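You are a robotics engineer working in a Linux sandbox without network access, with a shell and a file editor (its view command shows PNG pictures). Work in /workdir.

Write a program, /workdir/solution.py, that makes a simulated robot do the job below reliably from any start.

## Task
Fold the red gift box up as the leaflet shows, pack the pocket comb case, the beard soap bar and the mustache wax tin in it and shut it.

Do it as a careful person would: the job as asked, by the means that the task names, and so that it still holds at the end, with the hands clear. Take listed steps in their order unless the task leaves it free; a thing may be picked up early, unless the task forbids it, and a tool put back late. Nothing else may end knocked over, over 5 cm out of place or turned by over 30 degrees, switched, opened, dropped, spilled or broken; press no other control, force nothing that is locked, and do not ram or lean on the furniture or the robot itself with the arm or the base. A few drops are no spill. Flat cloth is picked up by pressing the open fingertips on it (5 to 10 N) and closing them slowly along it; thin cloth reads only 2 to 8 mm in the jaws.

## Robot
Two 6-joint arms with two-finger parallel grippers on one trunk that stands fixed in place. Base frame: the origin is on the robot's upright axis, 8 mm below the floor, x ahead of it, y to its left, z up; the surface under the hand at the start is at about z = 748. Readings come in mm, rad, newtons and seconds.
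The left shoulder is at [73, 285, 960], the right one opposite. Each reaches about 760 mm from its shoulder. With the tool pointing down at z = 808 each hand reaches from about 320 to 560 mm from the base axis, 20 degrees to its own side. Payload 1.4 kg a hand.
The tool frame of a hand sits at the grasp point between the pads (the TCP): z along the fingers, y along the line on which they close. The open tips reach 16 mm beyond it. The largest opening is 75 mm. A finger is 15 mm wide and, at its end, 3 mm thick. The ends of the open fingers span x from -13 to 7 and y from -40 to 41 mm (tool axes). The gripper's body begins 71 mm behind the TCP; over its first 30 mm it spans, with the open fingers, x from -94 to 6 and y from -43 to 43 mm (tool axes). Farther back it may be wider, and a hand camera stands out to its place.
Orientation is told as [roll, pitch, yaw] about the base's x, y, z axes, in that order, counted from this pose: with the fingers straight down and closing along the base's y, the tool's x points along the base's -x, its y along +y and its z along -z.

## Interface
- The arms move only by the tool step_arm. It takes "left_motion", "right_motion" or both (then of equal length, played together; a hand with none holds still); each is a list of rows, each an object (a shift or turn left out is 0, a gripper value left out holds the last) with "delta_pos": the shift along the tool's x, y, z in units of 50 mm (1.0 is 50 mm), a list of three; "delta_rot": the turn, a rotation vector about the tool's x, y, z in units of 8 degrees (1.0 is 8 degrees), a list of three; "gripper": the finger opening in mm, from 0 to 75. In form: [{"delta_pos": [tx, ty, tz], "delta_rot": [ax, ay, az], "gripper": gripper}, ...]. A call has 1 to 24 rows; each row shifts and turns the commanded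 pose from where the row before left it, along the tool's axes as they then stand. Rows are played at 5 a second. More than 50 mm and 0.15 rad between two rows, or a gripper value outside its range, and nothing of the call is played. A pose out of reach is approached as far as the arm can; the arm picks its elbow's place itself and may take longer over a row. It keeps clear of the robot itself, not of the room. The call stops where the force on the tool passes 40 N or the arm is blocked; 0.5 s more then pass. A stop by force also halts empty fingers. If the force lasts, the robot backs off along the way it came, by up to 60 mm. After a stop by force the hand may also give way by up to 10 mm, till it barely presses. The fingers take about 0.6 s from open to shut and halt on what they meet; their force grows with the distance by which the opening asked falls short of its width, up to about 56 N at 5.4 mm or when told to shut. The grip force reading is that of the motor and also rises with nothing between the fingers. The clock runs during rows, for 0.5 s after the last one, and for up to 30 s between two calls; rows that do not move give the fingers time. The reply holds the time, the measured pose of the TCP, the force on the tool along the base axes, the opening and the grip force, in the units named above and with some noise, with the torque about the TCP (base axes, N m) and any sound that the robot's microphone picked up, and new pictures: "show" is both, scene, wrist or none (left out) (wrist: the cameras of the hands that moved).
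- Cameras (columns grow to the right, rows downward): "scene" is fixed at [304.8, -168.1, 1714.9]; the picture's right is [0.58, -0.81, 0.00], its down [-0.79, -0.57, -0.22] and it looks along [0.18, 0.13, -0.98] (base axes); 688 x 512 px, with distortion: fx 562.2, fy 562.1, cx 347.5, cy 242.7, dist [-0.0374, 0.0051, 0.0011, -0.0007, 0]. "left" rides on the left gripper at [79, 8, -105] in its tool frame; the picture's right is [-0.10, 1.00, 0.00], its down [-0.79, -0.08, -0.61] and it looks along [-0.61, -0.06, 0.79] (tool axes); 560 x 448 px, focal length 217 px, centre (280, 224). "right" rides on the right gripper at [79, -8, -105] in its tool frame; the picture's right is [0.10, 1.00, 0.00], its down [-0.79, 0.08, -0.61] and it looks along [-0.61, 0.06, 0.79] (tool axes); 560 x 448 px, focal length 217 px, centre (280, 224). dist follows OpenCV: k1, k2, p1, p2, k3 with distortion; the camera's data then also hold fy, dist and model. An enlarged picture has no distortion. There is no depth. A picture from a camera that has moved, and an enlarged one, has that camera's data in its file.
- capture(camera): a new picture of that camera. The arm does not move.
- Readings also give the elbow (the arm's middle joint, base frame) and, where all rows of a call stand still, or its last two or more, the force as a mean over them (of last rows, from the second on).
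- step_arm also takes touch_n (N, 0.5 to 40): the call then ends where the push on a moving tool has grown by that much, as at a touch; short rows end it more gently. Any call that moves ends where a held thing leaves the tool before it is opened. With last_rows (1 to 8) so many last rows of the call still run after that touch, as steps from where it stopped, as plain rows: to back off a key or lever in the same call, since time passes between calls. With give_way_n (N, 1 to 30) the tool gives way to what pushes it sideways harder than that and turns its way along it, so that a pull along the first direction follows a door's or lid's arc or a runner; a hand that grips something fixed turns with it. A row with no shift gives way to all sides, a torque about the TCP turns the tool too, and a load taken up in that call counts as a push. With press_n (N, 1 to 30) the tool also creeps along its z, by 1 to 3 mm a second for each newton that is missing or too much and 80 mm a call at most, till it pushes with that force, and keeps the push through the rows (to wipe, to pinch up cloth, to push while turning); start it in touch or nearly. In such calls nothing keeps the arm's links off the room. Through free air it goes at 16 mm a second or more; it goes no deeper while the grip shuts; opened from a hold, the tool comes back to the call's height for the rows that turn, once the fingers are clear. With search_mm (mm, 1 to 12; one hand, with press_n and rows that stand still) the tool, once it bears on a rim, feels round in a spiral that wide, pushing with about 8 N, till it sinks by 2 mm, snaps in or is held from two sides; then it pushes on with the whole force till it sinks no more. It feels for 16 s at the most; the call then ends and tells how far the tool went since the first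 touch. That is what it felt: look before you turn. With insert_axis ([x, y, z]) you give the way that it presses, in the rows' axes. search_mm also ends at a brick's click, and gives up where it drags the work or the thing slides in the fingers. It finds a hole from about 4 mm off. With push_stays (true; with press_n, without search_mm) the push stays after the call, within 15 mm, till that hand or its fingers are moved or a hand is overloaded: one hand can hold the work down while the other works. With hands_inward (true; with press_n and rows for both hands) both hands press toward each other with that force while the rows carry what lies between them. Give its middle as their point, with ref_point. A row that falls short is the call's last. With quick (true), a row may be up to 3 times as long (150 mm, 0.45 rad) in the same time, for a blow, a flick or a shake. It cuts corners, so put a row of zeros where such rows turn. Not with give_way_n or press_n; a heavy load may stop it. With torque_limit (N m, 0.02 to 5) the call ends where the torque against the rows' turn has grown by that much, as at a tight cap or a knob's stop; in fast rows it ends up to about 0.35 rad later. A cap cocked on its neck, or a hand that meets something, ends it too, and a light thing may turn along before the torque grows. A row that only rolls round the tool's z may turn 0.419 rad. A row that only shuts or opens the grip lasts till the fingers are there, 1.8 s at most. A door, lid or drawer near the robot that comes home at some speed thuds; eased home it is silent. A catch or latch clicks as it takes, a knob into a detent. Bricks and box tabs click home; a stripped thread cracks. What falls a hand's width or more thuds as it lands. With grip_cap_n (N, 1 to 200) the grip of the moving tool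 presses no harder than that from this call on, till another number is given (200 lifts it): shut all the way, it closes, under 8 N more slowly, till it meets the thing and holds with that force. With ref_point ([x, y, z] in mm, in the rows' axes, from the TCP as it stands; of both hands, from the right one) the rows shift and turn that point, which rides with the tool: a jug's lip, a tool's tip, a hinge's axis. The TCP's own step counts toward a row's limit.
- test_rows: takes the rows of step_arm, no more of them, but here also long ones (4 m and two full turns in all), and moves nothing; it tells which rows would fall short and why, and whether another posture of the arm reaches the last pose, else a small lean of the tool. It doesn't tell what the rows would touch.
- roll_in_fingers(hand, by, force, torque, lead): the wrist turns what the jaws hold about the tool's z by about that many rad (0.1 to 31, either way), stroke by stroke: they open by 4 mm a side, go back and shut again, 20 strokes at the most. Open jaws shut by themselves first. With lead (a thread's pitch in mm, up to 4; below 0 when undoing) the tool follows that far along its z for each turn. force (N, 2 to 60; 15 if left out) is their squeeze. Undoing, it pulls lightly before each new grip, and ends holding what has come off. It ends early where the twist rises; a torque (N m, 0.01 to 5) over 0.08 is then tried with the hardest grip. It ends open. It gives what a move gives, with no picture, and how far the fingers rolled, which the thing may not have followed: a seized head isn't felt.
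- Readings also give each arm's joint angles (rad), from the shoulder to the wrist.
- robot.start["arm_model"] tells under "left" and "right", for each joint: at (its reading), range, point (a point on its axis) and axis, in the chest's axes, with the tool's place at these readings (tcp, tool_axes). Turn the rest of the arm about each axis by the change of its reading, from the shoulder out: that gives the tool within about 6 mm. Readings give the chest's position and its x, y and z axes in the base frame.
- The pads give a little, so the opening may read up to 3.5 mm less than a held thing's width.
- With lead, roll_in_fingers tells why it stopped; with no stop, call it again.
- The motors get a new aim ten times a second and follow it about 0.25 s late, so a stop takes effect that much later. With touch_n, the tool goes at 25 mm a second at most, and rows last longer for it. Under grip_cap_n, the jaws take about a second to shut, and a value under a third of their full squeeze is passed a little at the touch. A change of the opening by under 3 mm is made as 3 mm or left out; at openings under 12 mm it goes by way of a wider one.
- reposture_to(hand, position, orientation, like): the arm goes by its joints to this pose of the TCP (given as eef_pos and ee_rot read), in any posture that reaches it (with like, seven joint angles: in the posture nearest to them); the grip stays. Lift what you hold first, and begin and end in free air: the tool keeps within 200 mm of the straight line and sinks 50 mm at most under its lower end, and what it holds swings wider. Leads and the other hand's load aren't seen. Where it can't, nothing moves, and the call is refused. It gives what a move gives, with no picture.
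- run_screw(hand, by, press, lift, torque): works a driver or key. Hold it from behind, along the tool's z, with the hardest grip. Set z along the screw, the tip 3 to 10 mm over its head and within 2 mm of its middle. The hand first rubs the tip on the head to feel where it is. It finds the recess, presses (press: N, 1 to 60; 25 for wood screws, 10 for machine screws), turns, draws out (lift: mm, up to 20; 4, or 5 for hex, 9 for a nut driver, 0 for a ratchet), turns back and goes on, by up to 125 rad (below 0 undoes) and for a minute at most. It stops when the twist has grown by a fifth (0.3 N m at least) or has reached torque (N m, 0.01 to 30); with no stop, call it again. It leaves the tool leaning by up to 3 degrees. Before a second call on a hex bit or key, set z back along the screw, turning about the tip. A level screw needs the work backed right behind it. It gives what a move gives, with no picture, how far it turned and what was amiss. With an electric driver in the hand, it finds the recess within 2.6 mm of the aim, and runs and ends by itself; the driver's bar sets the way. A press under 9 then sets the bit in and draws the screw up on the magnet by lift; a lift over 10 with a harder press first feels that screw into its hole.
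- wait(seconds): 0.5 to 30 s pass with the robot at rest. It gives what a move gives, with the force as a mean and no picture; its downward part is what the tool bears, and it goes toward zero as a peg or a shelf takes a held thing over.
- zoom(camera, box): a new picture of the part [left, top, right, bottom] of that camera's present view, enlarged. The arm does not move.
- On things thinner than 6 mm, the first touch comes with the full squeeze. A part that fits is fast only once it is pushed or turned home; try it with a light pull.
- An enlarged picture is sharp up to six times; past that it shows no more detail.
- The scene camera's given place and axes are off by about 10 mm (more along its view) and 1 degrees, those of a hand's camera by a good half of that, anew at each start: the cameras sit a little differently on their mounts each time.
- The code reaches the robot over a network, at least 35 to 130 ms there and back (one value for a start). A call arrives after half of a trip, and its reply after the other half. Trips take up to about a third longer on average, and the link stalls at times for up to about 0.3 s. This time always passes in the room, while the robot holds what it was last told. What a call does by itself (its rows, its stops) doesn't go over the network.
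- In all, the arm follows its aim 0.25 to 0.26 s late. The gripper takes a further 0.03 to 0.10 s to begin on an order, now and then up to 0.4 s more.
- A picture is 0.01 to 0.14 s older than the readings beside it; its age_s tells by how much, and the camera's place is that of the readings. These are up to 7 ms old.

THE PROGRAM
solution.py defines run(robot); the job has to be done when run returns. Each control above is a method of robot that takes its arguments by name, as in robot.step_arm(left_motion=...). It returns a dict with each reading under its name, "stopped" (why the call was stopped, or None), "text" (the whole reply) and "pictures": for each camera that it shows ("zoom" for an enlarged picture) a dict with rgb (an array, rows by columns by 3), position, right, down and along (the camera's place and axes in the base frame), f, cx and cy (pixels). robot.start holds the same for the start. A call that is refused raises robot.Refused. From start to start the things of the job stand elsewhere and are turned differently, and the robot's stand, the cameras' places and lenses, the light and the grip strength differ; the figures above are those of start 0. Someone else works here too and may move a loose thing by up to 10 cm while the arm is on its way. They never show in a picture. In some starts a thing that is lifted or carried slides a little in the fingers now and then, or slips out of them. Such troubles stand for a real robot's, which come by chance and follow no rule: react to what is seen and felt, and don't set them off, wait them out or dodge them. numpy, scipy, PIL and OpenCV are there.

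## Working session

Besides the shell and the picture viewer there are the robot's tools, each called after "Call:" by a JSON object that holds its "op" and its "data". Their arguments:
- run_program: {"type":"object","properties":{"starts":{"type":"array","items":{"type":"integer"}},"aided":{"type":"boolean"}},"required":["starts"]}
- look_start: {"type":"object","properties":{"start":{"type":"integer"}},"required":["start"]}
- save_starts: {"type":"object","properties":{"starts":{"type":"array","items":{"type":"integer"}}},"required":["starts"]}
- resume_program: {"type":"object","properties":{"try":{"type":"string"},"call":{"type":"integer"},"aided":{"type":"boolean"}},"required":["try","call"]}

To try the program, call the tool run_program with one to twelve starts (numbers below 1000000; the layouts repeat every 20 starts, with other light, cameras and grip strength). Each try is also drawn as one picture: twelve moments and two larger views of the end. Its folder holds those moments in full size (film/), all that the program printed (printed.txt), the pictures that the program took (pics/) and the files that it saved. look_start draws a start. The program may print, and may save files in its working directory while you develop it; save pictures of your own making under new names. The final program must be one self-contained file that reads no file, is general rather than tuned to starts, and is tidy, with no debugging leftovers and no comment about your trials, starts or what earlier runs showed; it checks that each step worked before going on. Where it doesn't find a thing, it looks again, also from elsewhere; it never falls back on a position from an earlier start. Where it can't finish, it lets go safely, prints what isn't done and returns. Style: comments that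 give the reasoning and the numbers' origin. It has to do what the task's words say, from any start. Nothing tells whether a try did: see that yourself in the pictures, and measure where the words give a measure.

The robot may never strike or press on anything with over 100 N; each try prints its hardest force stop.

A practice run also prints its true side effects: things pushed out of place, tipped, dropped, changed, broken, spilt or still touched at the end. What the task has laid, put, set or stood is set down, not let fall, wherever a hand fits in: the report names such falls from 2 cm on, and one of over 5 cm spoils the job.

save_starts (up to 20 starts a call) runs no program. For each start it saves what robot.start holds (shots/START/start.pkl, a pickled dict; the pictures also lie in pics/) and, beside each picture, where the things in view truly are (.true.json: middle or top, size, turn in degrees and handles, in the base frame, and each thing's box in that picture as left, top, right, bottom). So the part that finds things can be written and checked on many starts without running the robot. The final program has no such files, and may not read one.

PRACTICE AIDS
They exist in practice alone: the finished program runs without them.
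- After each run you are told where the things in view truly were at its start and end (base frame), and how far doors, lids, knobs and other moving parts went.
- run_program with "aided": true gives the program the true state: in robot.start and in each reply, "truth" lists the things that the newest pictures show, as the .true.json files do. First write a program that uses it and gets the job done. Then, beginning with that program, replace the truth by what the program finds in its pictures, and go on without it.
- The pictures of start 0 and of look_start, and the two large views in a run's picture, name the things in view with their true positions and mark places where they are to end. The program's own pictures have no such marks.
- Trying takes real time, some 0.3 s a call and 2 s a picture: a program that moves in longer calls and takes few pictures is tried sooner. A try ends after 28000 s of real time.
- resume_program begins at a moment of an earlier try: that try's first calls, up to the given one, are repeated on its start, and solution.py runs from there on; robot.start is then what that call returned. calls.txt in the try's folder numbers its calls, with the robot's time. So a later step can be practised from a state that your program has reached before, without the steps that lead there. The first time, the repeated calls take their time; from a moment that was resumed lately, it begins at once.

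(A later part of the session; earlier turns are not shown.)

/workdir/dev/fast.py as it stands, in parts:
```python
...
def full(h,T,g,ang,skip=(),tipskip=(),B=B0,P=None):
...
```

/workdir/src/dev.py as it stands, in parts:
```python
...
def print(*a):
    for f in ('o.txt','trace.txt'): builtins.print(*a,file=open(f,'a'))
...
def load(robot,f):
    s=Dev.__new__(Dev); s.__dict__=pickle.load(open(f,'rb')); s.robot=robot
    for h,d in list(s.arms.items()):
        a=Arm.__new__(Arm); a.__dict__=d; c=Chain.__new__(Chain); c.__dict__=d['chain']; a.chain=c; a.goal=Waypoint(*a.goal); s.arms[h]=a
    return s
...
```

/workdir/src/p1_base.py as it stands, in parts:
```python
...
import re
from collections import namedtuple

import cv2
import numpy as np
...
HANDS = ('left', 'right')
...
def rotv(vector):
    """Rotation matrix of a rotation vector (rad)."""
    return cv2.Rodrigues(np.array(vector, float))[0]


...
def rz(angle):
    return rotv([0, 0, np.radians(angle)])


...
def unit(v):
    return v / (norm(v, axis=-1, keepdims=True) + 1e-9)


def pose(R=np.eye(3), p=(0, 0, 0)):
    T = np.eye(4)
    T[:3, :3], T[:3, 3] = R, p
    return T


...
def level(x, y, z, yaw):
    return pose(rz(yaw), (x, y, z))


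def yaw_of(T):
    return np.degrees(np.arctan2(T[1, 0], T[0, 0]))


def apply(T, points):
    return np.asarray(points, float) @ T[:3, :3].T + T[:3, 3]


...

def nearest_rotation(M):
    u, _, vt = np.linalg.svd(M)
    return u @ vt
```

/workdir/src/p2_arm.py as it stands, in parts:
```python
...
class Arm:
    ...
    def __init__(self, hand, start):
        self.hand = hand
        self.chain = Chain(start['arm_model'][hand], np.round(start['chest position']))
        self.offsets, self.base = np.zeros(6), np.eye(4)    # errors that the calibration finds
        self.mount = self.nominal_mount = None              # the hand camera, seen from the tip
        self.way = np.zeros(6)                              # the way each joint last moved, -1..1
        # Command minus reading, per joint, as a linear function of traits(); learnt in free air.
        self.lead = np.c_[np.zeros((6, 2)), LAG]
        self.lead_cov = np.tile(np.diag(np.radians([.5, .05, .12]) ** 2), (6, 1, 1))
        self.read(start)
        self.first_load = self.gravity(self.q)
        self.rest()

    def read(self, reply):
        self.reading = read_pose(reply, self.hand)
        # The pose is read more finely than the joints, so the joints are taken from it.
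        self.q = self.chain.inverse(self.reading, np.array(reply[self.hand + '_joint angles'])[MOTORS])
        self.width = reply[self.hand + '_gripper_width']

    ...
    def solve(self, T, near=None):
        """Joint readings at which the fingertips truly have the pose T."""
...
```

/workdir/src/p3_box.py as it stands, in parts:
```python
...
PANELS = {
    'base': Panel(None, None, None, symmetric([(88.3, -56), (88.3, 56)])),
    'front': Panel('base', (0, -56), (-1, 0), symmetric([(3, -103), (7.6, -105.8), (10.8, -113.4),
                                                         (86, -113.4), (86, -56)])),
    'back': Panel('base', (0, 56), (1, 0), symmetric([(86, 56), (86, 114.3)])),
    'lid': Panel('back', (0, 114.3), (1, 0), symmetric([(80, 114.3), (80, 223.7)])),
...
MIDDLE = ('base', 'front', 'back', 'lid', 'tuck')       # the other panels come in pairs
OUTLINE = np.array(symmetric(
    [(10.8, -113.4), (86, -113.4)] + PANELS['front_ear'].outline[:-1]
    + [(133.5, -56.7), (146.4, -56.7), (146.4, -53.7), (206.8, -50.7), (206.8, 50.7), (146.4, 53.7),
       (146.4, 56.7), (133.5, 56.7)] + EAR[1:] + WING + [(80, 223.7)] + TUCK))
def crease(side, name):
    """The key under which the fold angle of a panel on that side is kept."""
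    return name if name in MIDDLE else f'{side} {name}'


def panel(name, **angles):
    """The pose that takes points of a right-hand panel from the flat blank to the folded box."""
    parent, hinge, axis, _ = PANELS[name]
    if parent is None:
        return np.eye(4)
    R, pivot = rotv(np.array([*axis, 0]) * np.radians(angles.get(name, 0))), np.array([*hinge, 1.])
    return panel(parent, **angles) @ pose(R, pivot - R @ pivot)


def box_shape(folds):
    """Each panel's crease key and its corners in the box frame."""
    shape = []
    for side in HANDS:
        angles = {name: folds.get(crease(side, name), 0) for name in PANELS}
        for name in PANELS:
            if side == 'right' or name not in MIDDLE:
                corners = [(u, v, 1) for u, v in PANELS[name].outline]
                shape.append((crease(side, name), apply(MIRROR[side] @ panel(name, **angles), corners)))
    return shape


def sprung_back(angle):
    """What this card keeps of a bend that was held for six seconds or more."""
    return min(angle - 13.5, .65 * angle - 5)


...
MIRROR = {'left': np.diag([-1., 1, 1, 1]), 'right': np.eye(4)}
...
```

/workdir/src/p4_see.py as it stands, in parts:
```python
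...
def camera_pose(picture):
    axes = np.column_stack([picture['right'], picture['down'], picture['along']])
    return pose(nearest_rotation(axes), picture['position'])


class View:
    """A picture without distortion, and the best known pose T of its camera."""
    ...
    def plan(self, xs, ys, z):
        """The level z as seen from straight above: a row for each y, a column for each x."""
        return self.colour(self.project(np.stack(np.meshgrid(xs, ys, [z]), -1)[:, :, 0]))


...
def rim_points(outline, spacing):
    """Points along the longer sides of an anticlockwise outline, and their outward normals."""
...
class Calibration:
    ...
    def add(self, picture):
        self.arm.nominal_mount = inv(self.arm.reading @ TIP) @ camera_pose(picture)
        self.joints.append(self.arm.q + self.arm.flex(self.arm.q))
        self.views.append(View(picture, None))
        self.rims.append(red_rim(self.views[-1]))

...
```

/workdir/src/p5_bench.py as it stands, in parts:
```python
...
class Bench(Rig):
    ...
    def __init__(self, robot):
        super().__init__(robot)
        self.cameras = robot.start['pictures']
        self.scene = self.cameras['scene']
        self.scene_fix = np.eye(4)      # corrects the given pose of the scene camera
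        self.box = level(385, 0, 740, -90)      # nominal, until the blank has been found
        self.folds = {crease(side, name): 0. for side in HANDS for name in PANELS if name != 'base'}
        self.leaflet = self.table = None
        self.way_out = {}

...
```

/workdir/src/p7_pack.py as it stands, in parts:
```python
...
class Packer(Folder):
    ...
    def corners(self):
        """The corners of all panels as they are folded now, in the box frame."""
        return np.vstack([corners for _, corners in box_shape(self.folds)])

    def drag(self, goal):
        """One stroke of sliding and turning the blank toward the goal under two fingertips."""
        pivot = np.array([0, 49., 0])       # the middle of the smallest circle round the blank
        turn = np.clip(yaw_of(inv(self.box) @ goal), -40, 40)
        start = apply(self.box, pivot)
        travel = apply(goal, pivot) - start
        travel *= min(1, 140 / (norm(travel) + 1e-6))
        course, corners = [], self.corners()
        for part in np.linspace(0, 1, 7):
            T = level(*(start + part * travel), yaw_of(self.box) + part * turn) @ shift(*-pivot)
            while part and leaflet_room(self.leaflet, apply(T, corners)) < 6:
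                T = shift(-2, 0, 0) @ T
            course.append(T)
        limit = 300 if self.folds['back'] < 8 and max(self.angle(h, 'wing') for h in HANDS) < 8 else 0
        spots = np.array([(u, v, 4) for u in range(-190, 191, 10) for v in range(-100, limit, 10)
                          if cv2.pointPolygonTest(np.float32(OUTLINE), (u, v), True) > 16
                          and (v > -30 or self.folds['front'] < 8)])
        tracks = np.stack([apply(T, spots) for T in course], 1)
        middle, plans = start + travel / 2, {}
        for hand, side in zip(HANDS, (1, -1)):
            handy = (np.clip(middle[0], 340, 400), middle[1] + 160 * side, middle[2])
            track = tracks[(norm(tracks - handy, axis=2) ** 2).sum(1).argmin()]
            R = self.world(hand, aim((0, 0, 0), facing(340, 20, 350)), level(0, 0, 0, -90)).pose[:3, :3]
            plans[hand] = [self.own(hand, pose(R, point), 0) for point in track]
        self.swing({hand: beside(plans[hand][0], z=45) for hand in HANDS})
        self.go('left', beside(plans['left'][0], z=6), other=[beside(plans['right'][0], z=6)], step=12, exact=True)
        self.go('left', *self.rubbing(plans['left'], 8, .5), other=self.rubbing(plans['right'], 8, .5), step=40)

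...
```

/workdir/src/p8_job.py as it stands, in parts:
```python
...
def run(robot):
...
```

Call:
{"op": "run_program", "data": {"starts": [2,7], "aided": true}}

```text
start 2: the program ran to its end; ended at 632 s after 382 calls; force stops 0; side effects: none; picture: runs/096_start2/film.png
truly, at the start (base frame, mm): red gift box middle [294.0, -11.0, 740.0], turned -96.0 degrees; pocket comb case middle [451.0, -274.0, 747.0], turned 103.0 degrees; red gift box inside top [298.0, -12.0, 741.0], turned -96.0 degrees; beard soap bar middle [376.0, -442.0, 749.0], turned -41.0 degrees; mustache wax tin middle [416.0, 338.0, 748.0], turned 178.0 degrees; red gift box front wall middle [210.0, -2.0, 740.0], turned to 0.0 degrees (shut 90.0, open 0.0); red gift box left outer wall middle [306.0, 106.0, 740.0], turned to -0.0 degrees (shut 90.0, open 0.0); red gift box left front ear middle [223.0, 107.0, 740.0], turned to -0.0 degrees (shut 90.0, open 0.0); red gift box left wall top middle [310.0, 137.0, 740.0], turned to 0.0 degrees (shut 90.0, open 0.0); red gift box right wall top middle [279.0, -159.0, 740.0], turned to 0.0 degrees (shut 90.0, open 0.0); red gift box right inner wall middle [276.0, -190.0, 740.0], turned to 0.0 degrees (shut 90.0, open 0.0); red gift box back wall middle [379.0, -20.0, 740.0], turned to -0.0 degrees (shut 90.0, open 0.0); red gift box right outer wall middle [282.0, -128.0, 740.0], turned to -0.0 degrees (shut 90.0, open 0.0); red gift box left back ear middle [389.0, 90.0, 740.0], turned to 0.0 degrees (shut 90.0, open 0.0); red gift box left inner wall middle [313.0, 167.0, 740.0], turned to 0.0 degrees (shut 90.0, open 0.0); red gift box right back ear middle [366.0, -130.0, 740.0], turned to 0.0 degrees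 (shut 90.0, open 0.0)
truly, at the end (base frame, mm): red gift box middle [413.0, -1.0, 740.0], turned -82.0 degrees; pocket comb case middle [433.0, -367.0, 747.0], turned 133.0 degrees; red gift box inside top [417.0, 0.0, 741.0], turned -82.0 degrees; mustache wax tin middle [416.0, 338.0, 748.0], turned 178.0 degrees; red gift box left inner wall middle [387.0, 177.0, 740.0], turned to 0.2 degrees (shut 90.0, open 0.0); red gift box right front ear middle [369.0, -118.0, 768.0], turned to -10.5 degrees (shut 90.0, open 0.0); red gift box left lid wing middle [466.0, 110.0, 854.0], turned to 0.1 degrees (shut 90.0, open 0.0); red gift box left wall top middle [392.0, 147.0, 740.0], turned to -0.2 degrees (shut 90.0, open 0.0); red gift box left front ear middle [337.0, 100.0, 768.0], turned to -10.5 degrees (shut 90.0, open 0.0); red gift box right inner wall middle [439.0, -178.0, 740.0], turned to 0.0 degrees (shut 90.0, open 0.0); red gift box right wall top middle [435.0, -148.0, 740.0], turned to -0.0 degrees (shut 90.0, open 0.0); red gift box left outer wall middle [396.0, 116.0, 740.0], turned to 0.0 degrees (shut 90.0, open 0.0); red gift box right lid wing middle [495.0, -91.0, 854.0], turned to -1.3 degrees (shut 90.0, open 0.0); red gift box left back ear middle [461.0, 117.0, 767.0], turned to -12.9 degrees (shut 90.0, open 0.0); red gift box right outer wall middle [430.0, -117.0, 740.0], turned to 0.0 degrees (shut 90.0, open 0.0); red gift box right back ear middle [459.0, -79.0, 770.0], turned to 94.3 degrees (shut 90.0, open 0.0)
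truly, parts that move: red gift box front wall turns from 90 (shut) to 0 (open) degrees: 0 at the start, 0 to 151 on the way, 89.7 at the end; red gift box left outer wall turns from 90 (shut) to 0 (open) degrees: -0 at the start, -0.5 to 1.5 on the way, 0 at the end; red gift box left front ear turns from 90 (shut) to 0 (open) degrees: -0 at the start, -24.2 to 1.4 on the way, -10.5 at the end; red gift box left wall top turns from 90 (shut) to 0 (open) degrees: 0 at the start, -0.3 to 0 on the way, -0.2 at the end; red gift box right wall top turns from 90 (shut) to 0 (open) degrees: 0 at the start, -0.1 to 0 on the way, -0 at the end; red gift box right inner wall turns from 90 (shut) to 0 (open) degrees: 0 at the start, 0 to 0.1 on the way, 0 at the end; red gift box back wall turns from 90 (shut) to 0 (open) degrees: -0 at the start, -0 to 152.9 on the way, 83.8 at the end; red gift box right outer wall turns from 90 (shut) to 0 (open) degrees: -0 at the start, -0 to 0.1 on the way, 0 at the end

start 7: the program ran to its end; ended at 262 s after 204 calls; force stops 0; side effects: none; picture: runs/096_start7/film.png
truly, at the start (base frame, mm): red gift box middle [339.0, 69.0, 748.0], turned -112.0 degrees; pocket comb case middle [513.0, -251.0, 755.0], turned -8.0 degrees; red gift box inside top [342.0, 67.0, 749.0], turned -112.0 degrees; beard soap bar middle [342.0, -277.0, 756.0], turned -62.0 degrees; mustache wax tin middle [469.0, 218.0, 757.0], turned -138.0 degrees; red gift box front wall middle [260.0, 101.0, 748.0], turned to -0.0 degrees (shut 90.0, open 0.0); red gift box left front ear middle [304.0, 203.0, 748.0], turned to -0.0 degrees (shut 90.0, open 0.0); red gift box left outer wall middle [383.0, 177.0, 748.0], turned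 to -0.0 degrees (shut 90.0, open 0.0); red gift box left wall top middle [395.0, 206.0, 748.0], turned to 0.0 degrees (shut 90.0, open 0.0); red gift box back wall middle [417.0, 36.0, 748.0], turned to 0.0 degrees (shut 90.0, open 0.0); red gift box left inner wall middle [407.0, 235.0, 748.0], turned to 0.0 degrees (shut 90.0, open 0.0); red gift box left back ear middle [458.0, 139.0, 748.0], turned to 0.0 degrees (shut 90.0, open 0.0); red gift box right front ear middle [219.0, -2.0, 748.0], turned to -0.0 degrees (shut 90.0, open 0.0); red gift box right outer wall middle [294.0, -40.0, 748.0], turned to -0.0 degrees (shut 90.0, open 0.0); red gift box right wall top middle [282.0, -69.0, 748.0], turned to -0.0 degrees (shut 90.0, open 0.0); red gift box right back ear middle [374.0, -65.0, 748.0], turned to 0.0 degrees (shut 90.0, open 0.0)
truly, at the end (base frame, mm): red gift box middle [339.0, 69.0, 748.0], turned -112.0 degrees; pocket comb case middle [512.0, -260.0, 755.0], turned -9.0 degrees; red gift box inside top [342.0, 67.0, 749.0], turned -112.0 degrees; beard soap bar middle [390.0, -391.0, 756.0], turned -62.0 degrees; mustache wax tin middle [469.0, 218.0, 757.0], turned -138.0 degrees; red gift box left front ear middle [304.0, 203.0, 748.0], turned to -0.0 degrees (shut 90.0, open 0.0); red gift box left inner wall middle [407.0, 235.0, 748.0], turned to 0.0 degrees (shut 90.0, open 0.0); red gift box left wall top middle [395.0, 206.0, 748.0], turned to 0.0 degrees (shut 90.0, open 0.0); red gift box left outer wall middle [383.0, 177.0, 748.0], turned to -0.0 degrees (shut 90.0, open 0.0); red gift box front wall middle [260.0, 101.0, 748.0], turned to -0.0 degrees (shut 90.0, open 0.0); red gift box right inner wall middle [270.0, -98.0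, 748.0], turned to -0.0 degrees (shut 90.0, open 0.0); red gift box left back ear middle [458.0, 139.0, 748.0], turned to 0.0 degrees (shut 90.0, open 0.0)
truly, parts that move: red gift box front wall turns from 90 (shut) to 0 (open) degrees: -0 at the start, -0 to -0 on the way, -0 at the end; red gift box left front ear turns from 90 (shut) to 0 (open) degrees: -0 at the start, -0 to -0 on the way, -0 at the end; red gift box left outer wall turns from 90 (shut) to 0 (open) degrees: -0 at the start, -0 to -0 on the way, -0 at the end; red gift box left wall top turns from 90 (shut) to 0 (open) degrees: 0 at the start, 0 to 0 on the way, 0 at the end; red gift box back wall turns from 90 (shut) to 0 (open) degrees: 0 at the start, 0 to 0 on the way, 0 at the end; red gift box left inner wall turns from 90 (shut) to 0 (open) degrees: 0 at the start, 0 to 0 on the way, 0 at the end; red gift box left back ear turns from 90 (shut) to 0 (open) degrees: 0 at the start, 0 to 0 on the way, 0 at the end; red gift box right front ear turns from 90 (shut) to 0 (open) degrees: -0 at the start, -0 to -0 on the way, -0 at the end
```

```bash
cd /workdir/runs; tail -n 70 096*/o.txt | cut -c1-250
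```

```text
==> 096_start2/o.txt <==
cal 36 box [285.9 -12.8 741.7] -96 gauge [-8.  -1.8  2.7] leaflet [640.1 -86.2 -91.1]
-- calibrate 36
88 put_aside comb  
-- clear_table 92
106 drag mv[-16.9  50.5   5.2] 
142 pop_wing righ   Rw=32
173 raise_back righ mv[ 3.7  0.7 -1. ]  b=32 Rw=28
-- lift_back_wall 173
186 drag mv[-5.8 48.5  2. ]  b=29
216 pop_front righ mv[1.  7.  3.9]  f=12
252 pop_front righ mv[1.  4.3 2. ]  f=29
-- lift_front_wall 252
272 stand_back righ   b=92 f=29 Lbe=-13 l=0 Rw=30
293 flatten_wing righ   Rw=-1
315 stand_front righ mv[0.6 6.  1.9]  f=90 Lfe=-10 Rfe=-10
-- stand_long_walls 315
337 fold_back_ear righ   b=84 Rbe=0
358 fold_back_ear righ   Rbe=0
382 fold_back_ear righ   Rbe=0
FAILED 382 Failure('could not fold the right back_ear') ['fold_ears:1557', 'bend:1518', 'until:1513']
real 651 s

==> 096_start7/o.txt <==
cal 36 box [335.8  68.1 748.5] -113 gauge [-2.8 -0.6  1.5] leaflet [662.8  85.1 -96.2]
-- calibrate 36
74 put_aside soap  
move the comb case aside: there is no room for the comb case
101 put_aside comb  
move the comb case aside: there is no room for the comb case
123 put_aside comb  
move the comb case aside: there is no room for the comb case
149 put_aside comb  
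move the comb case aside: there is no room for the comb case
175 put_aside comb  
move the comb case aside: there is no room for the comb case
201 put_aside comb  
FAILED 204 Failure('could not move the comb case aside') ['clear_table:1536', 'until:1513']
real 188 s
```

```bash
cd /workdir/src && cat > lv.py <<'E'
# offline access to logged views
import pickle,cv2,sys,glob,os,numpy as np
exec(''.join(open(f).read() for f in sorted(glob.glob('/workdir/src/p[0-9]*.py'))))
np.set_printoptions(suppress=True,precision=1,linewidth=200)
def stream(p):
    if not os.path.exists(p): return []
    f=open(p,'rb');D=[]
    while True:
        try: D.append(pickle.load(f))
        except EOFError: return D
def views(run): return stream(f'/workdir/runs/{run}/views.pkl')
def rgb(c): return cv2.imdecode(c['pic']['rgb'],1)
def view(c): return View({**c['pic'],'rgb':rgb(c)},c['T'])
def insp(run):
    V=views(run); I=stream(f'/workdir/runs/{run}/insp.pkl')
    for i in I: i['views']=[v for v in V if v['call']<=i['call'] and v['by'].startswith(('inspect','survey'))][-3:]; i['run']=run
    return I
def sheet(ims,c,w=None,name='a'):
    if w: ims=[cv2.resize(np.uint8(i),(w,int(w*.78)),interpolation=cv2.INTER_AREA) for i in ims]
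    while len(ims)%c: ims.append(ims[0]*0)
    cv2.imwrite(f'/workdir/v/{name}.png',np.vstack([np.hstack(ims[i:i+c]) for i in range(0,len(ims),c)])[...,::-1])
E
python3 - <<'E'
from lv import *
I=insp('096_start2'); print([(i['call'],i['tag']) for i in I]); print([rgb(v).shape for v in I[0]['views']])
sheet([rgb(v) for k in (2,6,10) for v in I[k]['views']],3,560)
E
```

```text
[(88, 'put_aside comb'), (106, 'drag'), (142, 'pop_wing righ'), (173, 'raise_back righ'), (186, 'drag'), (216, 'pop_front righ'), (252, 'pop_front righ'), (272, 'stand_back righ'), (293, 'flatten_wing righ'), (315, 'stand_front righ'), (337, 'fold_back_ear righ'), (358, 'fold_back_ear righ'), (382, 'fold_back_ear righ')]
[(510, 688, 3), (448, 560, 3), (448, 560, 3)]
```

View /workdir/v/a.png

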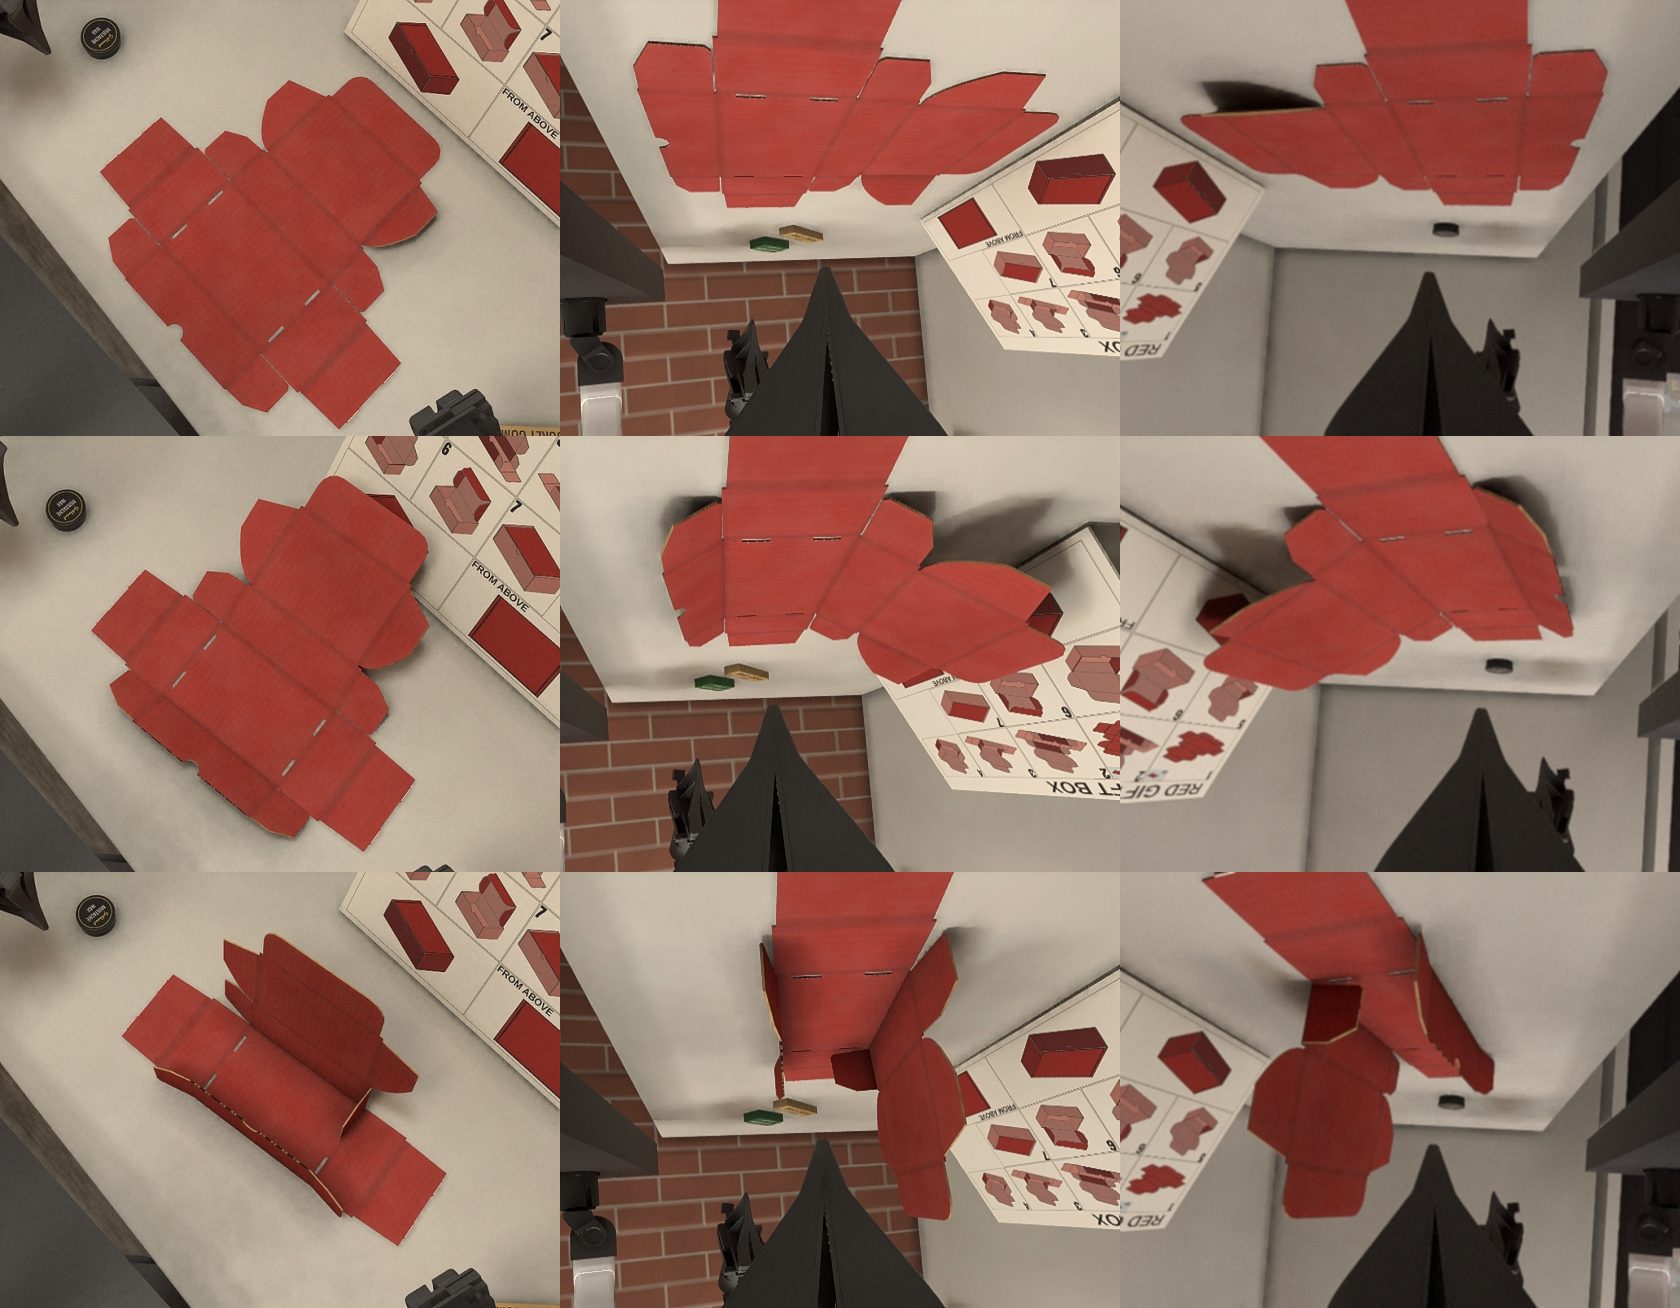

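```bash
cd /workdir/src && python3 - <<'E'
s=open('p3_box.py').read()
a=s.index("def box_shape("); b=s.index("def sprung_back")
s=s[:a]+'''SHEETS = [(side, name) for name in PANELS for side in HANDS if side == 'right' or name not in MIDDLE]
CREASES = [crease(*sheet) for sheet in SHEETS[1:]]
CORNERS = [np.array([(u, v, 1) for u, v in PANELS[name].outline]) for _, name in SHEETS]


def sheet_poses(folds):
    """The poses of all panels, left and right, for these fold angles."""
    angles = {side: {name: folds.get(crease(side, name), 0) for name in PANELS} for side in HANDS}
    return np.array([MIRROR[side] @ panel(name, **angles[side]) for side, name in SHEETS])


'''+s[b:]
a=s.index("def panel("); b=s.index("SHEETS =")
s=s[:a]+'''@lru_cache(256)
def hinge(name, angle):
    R, pivot = rotv(np.array([*PANELS[name].axis, 0]) * np.radians(angle)), np.array([*PANELS[name].hinge, 1.])
    return pose(R, pivot - R @ pivot)


def panel(name, **angles):
    """The pose that takes points of a right-hand panel from the flat blank to the folded box."""
    parent = PANELS[name].parent
    return panel(parent, **angles) @ hinge(name, angles.get(name, 0)) if parent else np.eye(4)


'''+s[b:]
open('p3_box.py','w').write(s)
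s=open('p1_base.py').read()
s=s.replace("from collections import namedtuple\n","from collections import namedtuple\nfrom functools import lru_cache\n")
open('p1_base.py','w').write(s)
s=open('p7_pack.py').read()
s=s.replace("np.vstack([corners for _, corners in box_shape(self.folds)])","np.vstack(list(map(apply, sheet_poses(self.folds), CORNERS)))")
open('p7_pack.py','w').write(s)
E
cat > p4b_measure.py <<'E'
# ---------------------------------------------------------------------------- measuring the folds

def chart_blank():
    """A map of the blank's panels (1 mm cells, u and v + 300), and points along the edges of each:
    their place, outward normal and panel, and the panel beyond if the edge is a crease."""
    chart, edges = np.full((600, 600), -1, np.int32), []
    for kind, part in enumerate(PANELS.values()):
        cv2.fillPoly(chart, [np.int32(np.add(part.outline, 300))], kind)
    for index, (side, name) in enumerate(SHEETS):
        outline = PANELS[name].outline
        for point, normal in zip(*rim_points(np.array(outline + outline[:1]), 7)):
            beyond = apply(MIRROR[side], point + 2 * normal)
            joined = [i for i, (its_side, other) in enumerate(SHEETS)
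                      if (name == PANELS[other].parent or other == PANELS[name].parent)
                      and within(PANELS[other].outline, apply(MIRROR[its_side], beyond)) > 0]
            edges.append((point, normal, index, joined[0] if joined else -1))
    return chart, *map(np.array, zip(*edges))


CHART, EDGE, EDGE_NORMAL, EDGE_SHEET, EDGE_BEYOND = chart_blank()
KINDS = np.array([list(PANELS).index(name) for _, name in SHEETS])


class Measurement:
    """Fits the model of the box to several views, the scene camera's first.  A state is the box's shift
    and turn, the fold angles, and a shift in pixels for each further view, whose pose is less sure."""

    def __init__(self, views, box):
        self.views, self.box = views, box
        # Table, shadow and the card's own tan cut edges are all much less red than its faces.
        self.redness = [np.maximum(view.rgb[..., 0] - 1.4 * view.rgb[..., 1], 0) for view in views]
        self.votes = []
        for view in views:
            red, green, _ = np.moveaxis(view.rgb[::2, ::2], -1, 0)
            self.votes.append(np.interp(red / (green + 2), (1.5, 2.3), (-1, .6)) * np.interp(red, (35, 70), (0, 1)))

    def frame(self, state):
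        return self.box @ level(*state[:2], 0, state[2])

    def poses(self, state):
        return self.frame(state) @ sheet_poses(dict(zip(CREASES, state[3:])))

    def project(self, number, state, points):
        return self.views[number].project(points) + (state[len(state) - 2 * number:][:2] if number else 0)

    @staticmethod
    def place(poses, sheets, points):
        return np.einsum('nij,nj->ni', poses[sheets, :3, :3], points) + poses[sheets, :3, 3]

    def contours(self, number, state, poses):
        """The points at which the red of a face should end in that view: their panel, place on it,
        pixel and outward normal."""
        to_sheets = inv(poses)[:, :3]
        eye = to_sheets @ self.views[number].T[:, 3]
        inside = eye[:, 2] > 1      # which face of each panel is turned to the camera
        ends = (EDGE_BEYOND < 0) | (inside[EDGE_BEYOND] & ~inside[EDGE_SHEET])
        sheets, normals = EDGE_SHEET[ends], EDGE_NORMAL[ends]
        local = EDGE[ends] + np.outer(inside[sheets], (0, 0, 2))
        points = self.place(poses, sheets, local)
        # Follow each point's line of sight to the plane of every panel.
        start = to_sheets[:, :, :3] @ points.T + to_sheets[:, :, 3:]
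        ray = (eye[:, :, None] - start) / norm(points - self.views[number].T[:3, 3], axis=1)
        way = (1 - start[:, 2]) / (ray[:, 2] + 1e-9)
        u, v = np.int32(np.clip(start[:, :2] + way[:, None] * ray[:, :2], -300, 299) + 300).swapaxes(0, 1)
        hidden = (way > 3) & (CHART[v, u] == KINDS[:, None]) & (np.arange(len(SHEETS))[:, None] != sheets)
        pixels, along, out = (self.project(number, state, self.place(poses, sheets, local + offset))
                              for offset in (0, normals @ rz(90).T, normals))
        along, out = along - pixels, out - pixels
        shown = (~hidden.any(0) & (norm(along, axis=1) > .3)
                 & (pixels > 8).all(1) & (pixels < np.subtract(self.redness[number].shape[::-1], 8)).all(1))
        across = unit(along[:, ::-1] * (1, -1))
        across *= np.sign((across * out).sum(1))[:, None]
        return sheets[shown], local[shown], pixels[shown], across[shown]

    def falls(self, number, pixels, normals, reach, spacing):
        """How sharply the red falls off near each pixel (0 to 1), and how far along its normal."""
        steps, span = np.arange(-reach - 2, reach + 2.01, spacing), int(2 / spacing)
        spots = np.float32(pixels[:, None] + normals[:, None] * steps[None, :, None])
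        red = cv2.remap(self.redness[number], spots[..., 0], spots[..., 1], cv2.INTER_LINEAR)
        before, after = red[:, :-2 * span], red[:, 2 * span:]
        fall = (before - after) / (before + 20) / (1 + (steps[span:-span] / reach) ** 2)
        around = fall.argmax(1)[:, None] + np.arange(2 * span + 1)
        slope = np.minimum(np.diff(np.take_along_axis(red, around, 1)), 0) ** 2 + 1e-9
        return fall.max(1), (slope * (steps[around[:, 1:]] - spacing / 2)).sum(1) / slope.sum(1)

    def score(self, state):
        """Red under the model's outline and edges along its contours speak for a state."""
        poses, total = self.poses(state), 0
        corners, ends = np.vstack(list(map(apply, poses, CORNERS))), np.cumsum(list(map(len, CORNERS)))
        for number, votes in enumerate(self.votes):
            mask = np.zeros(votes.shape, np.uint8)
            for outline in np.split(np.int32(np.clip(self.project(number, state, corners), -2000, 2000) * 4), ends[:-1]):
                cv2.fillPoly(mask, [outline], 1, shift=3)
            total += votes[mask > 0].sum() / 30
            _, _, pixels, normals = self.contours(number, state, poses)
            if len(pixels):
                total += (np.minimum(2.5 * self.falls(number, pixels, normals, 4, 1)[0], 1) - .3).sum()
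        return total

    def climb(self, state, axes, steps):
        """Walk uphill along those axes of the state, in ever shorter steps."""
        best = self.score(state)
        for step in steps:
            for axis in axes:
                for sign in 1, -1:
                    while (score := self.score(trial := state + sign * step * axis)) > best:
                        best, state = score, trial
        return state

    def refine(self, state, reach):
        """Least squares between the contours and the edges near them.  Also gives the share of them that fit."""
        poses, matches, count = self.poses(state), [], 0
        for number in range(len(self.views)):
            sheets, local, pixels, normals = self.contours(number, state, poses)
            count += len(pixels)
            if len(pixels):
                fall, offset = self.falls(number, pixels, normals, reach, .5)
                seen, good = pixels + normals * offset[:, None], fall > .2
                matches.append((number, sheets[good], local[good], seen[good], normals[good] / (2 if number else 1)))

        def misfit(trial):
            poses = self.poses(trial)
            return np.concatenate([((self.project(number, trial, self.place(poses, sheets, local)) - seen) * normals).sum(1)
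                                   for number, sheets, local, seen, normals in matches] + [(trial - state) / 6])

        trial = state
        J = np.column_stack([misfit(state + step) - misfit(state - step) for step in np.eye(len(state)) / 2])
        for _ in range(4):
            miss = misfit(trial)
            trust = 1 / (1 + (4 * miss / reach) ** 2)
            trust[-len(state):] = 1
            trial = trial - np.linalg.solve(J.T * trust @ J, J.T @ (trust * miss))
        return trial, (np.abs(miss[:-len(state)]) < 1.2).sum() / max(count, 1)

    def fit(self, folds, expected):
        """The box's pose, its fold angles and the share of its contours that fit.  The search sets out both
        from the last known angles and from the expected ones, and tries each of those creases all round."""
        starts = [np.r_[0, 0, 0, [angles[key] for key in CREASES], np.zeros(2 * len(self.views) - 2)]
                  for angles in ([folds, {**folds, **expected}] if expected else [folds])]
        axes = np.eye(len(starts[0]))
        moves = [axes[0], axes[1], axes[2] / 2]
        bends = [axes[3 + CREASES.index(key)] for key in expected]
        walls = [axes[3 + CREASES.index(key)] / lever for key, lever in (('back', 3), ('lid', 2), ('front', 1))]
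        state = max((self.climb(start, moves + walls + bends, (12, 6, 3)) for start in starts), key=self.score)
        for axis in bends:
            state = max([state] + [state + axis * (angle - state @ axis) for angle in range(-20, 131, 5)], key=self.score)
        state = self.climb(state, moves + walls + list(axes[3:]), (3,))
        for reach in 6, 4, 3:
            state, share = self.refine(state, reach)
        return self.frame(state), dict(zip(CREASES, state[3:])), share


E
python3 - <<'E'
s=open('/workdir/src/p1_base.py').read()
s=s.replace('''def nearest_rotation(''','''def within(outline, point):
    """How far a point lies inside an outline; below 0 outside it."""
    return cv2.pointPolygonTest(np.float32(outline), (float(point[0]), float(point[1])), True)


def nearest_rotation(''')
open('/workdir/src/p1_base.py','w').write(s)
s=open('/workdir/src/p7_pack.py').read()
s=s.replace("cv2.pointPolygonTest(np.float32(OUTLINE), (u, v), True) > 16","within(OUTLINE, (u, v)) > 16")
open('/workdir/src/p7_pack.py','w').write(s)
E
mv p4_see.py p4a_see.py
cat > tm.py <<'E'
# offline test of the measurement: python3 tm.py run[,run] [indices to draw]
from lv import *
import time,multiprocessing as mp
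cv2.setNumThreads(1)
def short(k): return ''.join({'left':'L','right':'R','front':'f','back':'b','lid':'l','tuck':'tk','front_ear':'fe','back_ear':'be','outer':'o','top':'t','inner':'i','wing':'w'}[w] for w in k.split())
def draw(M,V,B,F):
    M=Measurement(M.views,B); st=np.r_[0,0,0,[F[k] for k in CREASES],0,0,0,0]; o=[]
    for n,v in enumerate(V):
        im=rgb(v)
        for p in M.contours(n,st,M.poses(st))[2]: cv2.circle(im,tuple(np.int32(p*8)),7,(0,255,255),-1,cv2.LINE_AA,3)
        o.append(im)
    return o
def one(i):
    t=time.process_time(); M=Measurement([view(v) for v in i['views']],i['box0']); ex=i['creases'] if isinstance(i['creases'],dict) else {k:i['folds0'][k] for k in i['creases']}
    B,F,sh=M.fit(i['folds0'],ex); A=i['tfolds']; D=inv(i['tbox'] if i['tbox'] is not None else i['box'])@B
    return '%s %d %s %.1fs sh%.2f err%s '%(i['run'][4:],i['call'],i['tag'],time.process_time()-t,sh,np.r_[D[:2,3],yaw_of(D)])+' '.join('%s=%.0f(%.0f)'%(short(k),v,A.get(k,np.nan)) for k,v in F.items() if k in ex or abs(v-A.get(k,i['folds'][k]))>3),draw(M,i['views'],B,F)
if __name__=='__main__':
    I=[i for r in sys.argv[1].split(',') for i in insp(r)]
    if len(sys.argv)>2: I=[i for i in I if i['call'] in map(int,sys.argv[2:])]
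    with mp.Pool(2) as p: R=p.map(one,I,1)
    for r in R: print(r[0])
    if len(sys.argv)>2: sheet([im for r in R for im in r[1]],3,620)
E
export OMP_NUM_THREADS=1 OPENBLAS_NUM_THREADS=1; python3 tm.py 096_start2
```

```text
start2 88 put_aside comb 0.3s sh0.97 err[-0.5  0.2 -0.1] Lo=-4(-0) Rt=-4(0) Ri=6(0)
start2 106 drag 0.3s sh0.93 err[-0.8  0.1  0. ] b=-3(0) Lo=-4(-0) Ro=-5(-0) Rt=3(-0)
start2 142 pop_wing righ 0.5s sh0.92 err[-0.7  0.1 -0. ] b=-3(-0) l=3(0) Lo=-4(0) Ro=-4(0) Rt=5(-0) Li=4(0) Rw=34(32)
start2 173 raise_back righ 0.7s sh0.95 err[ 0.1 -0.7  0.2] b=31(32) Ri=5(0) Rw=29(28)
start2 186 drag 0.3s sh0.91 err[-0.2 -0.9  0.1] Lt=3(-0)
start2 216 pop_front righ 0.6s sh0.88 err[ 0.1 -1.5  0. ] f=13(12) Rt=5(-0) Ri=-3(0)
start2 252 pop_front righ 0.5s sh0.85 err[-0.3 -1.4  0.2] f=30(29) Lt=3(-0) Rt=5(-0) Ri=-4(0)
start2 272 stand_back righ 0.9s sh0.85 err[-0.8 -0.5  0.1] f=28(29) b=92(92) l=-0(0) Rbe=-9(nan) Lo=-4(0) Lt=6(-0) Rw=31(30)
start2 293 flatten_wing righ 0.5s sh0.85 err[-0.8 -0.4  0.2] Rbe=-8(nan) Lo=-4(0) Lt=5(-0) Rt=4(-0) Rw=-1(-1)
start2 315 stand_front righ 0.6s sh0.88 err[-0.9  0.3 -0. ] f=89(90) Rbe=-8(nan) Lo=-5(0) Ro=-4(0) Lt=5(-0) Rt=6(-0)
start2 337 fold_back_ear righ 0.6s sh0.89 err[-0.9  0.1  0. ] Rbe=93(nan) Lo=-5(0) Ro=-4(0) Lt=7(-0) Rt=5(-0)
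start2 358 fold_back_ear righ 0.6s sh0.89 err[-1.  -0.1  0.1] Rbe=95(nan) Lo=-5(0) Ro=-4(0) Lt=5(-0) Rt=5(-0)
start2 382 fold_back_ear righ 0.5s sh0.89 err[-1.2  0.   0.2] Rbe=95(nan) Lo=-5(0) Ro=-4(0) Lt=4(-0) Rt=6(-0) Li=3(0)
```

```bash
cd /workdir/src && python3 - <<'E'
from lv import *
import json
ims=[]
for i in range(20):
    S=pickle.load(open(f'/workdir/shots/{i}/start.pkl','rb')); p=S['pictures']['scene']; v=View(p,camera_pose(p)); v.rgb=np.float32(p['rgb'])
    im=np.uint8(v.plan(np.arange(150,720,3.),np.arange(-600,600,3.),750)).transpose(1,0,2)[::-1,::-1].copy()
    cv2.putText(im,'%d %s'%(i,np.int32(p['position'][:2])),(3,14),0,.45,(255,255,0),1); ims.append(im)
sheet(ims,4)
V=views('096_start7'); print([(v['call'],v['by']) for v in V][:22])
sheet([rgb(v) for v in V if v['by'].startswith(('_find','_re'))][:6]+[rgb(v) for v in V if v['by'].startswith('_re')][:2],4,400,'b')
E
```

```text
[(2, 'find_blank:3'), (3, 'find_blank:5'), (34, 'find_blank:3'), (35, 'find_blank:5'), (36, 'calibrate:31'), (38, '_find:1'), (39, '_find:3'), (41, '_find:1'), (42, '_find:3'), (44, '_find:1'), (45, '_find:3'), (47, '_find:1'), (48, '_find:3'), (50, '_find:1'), (51, '_find:3'), (58, '_re:1'), (72, 'inspect:2'), (73, 'inspect:2'), (74, 'inspect:2'), (76, '_find:1'), (77, '_find:3'), (79, '_find:1')]
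```

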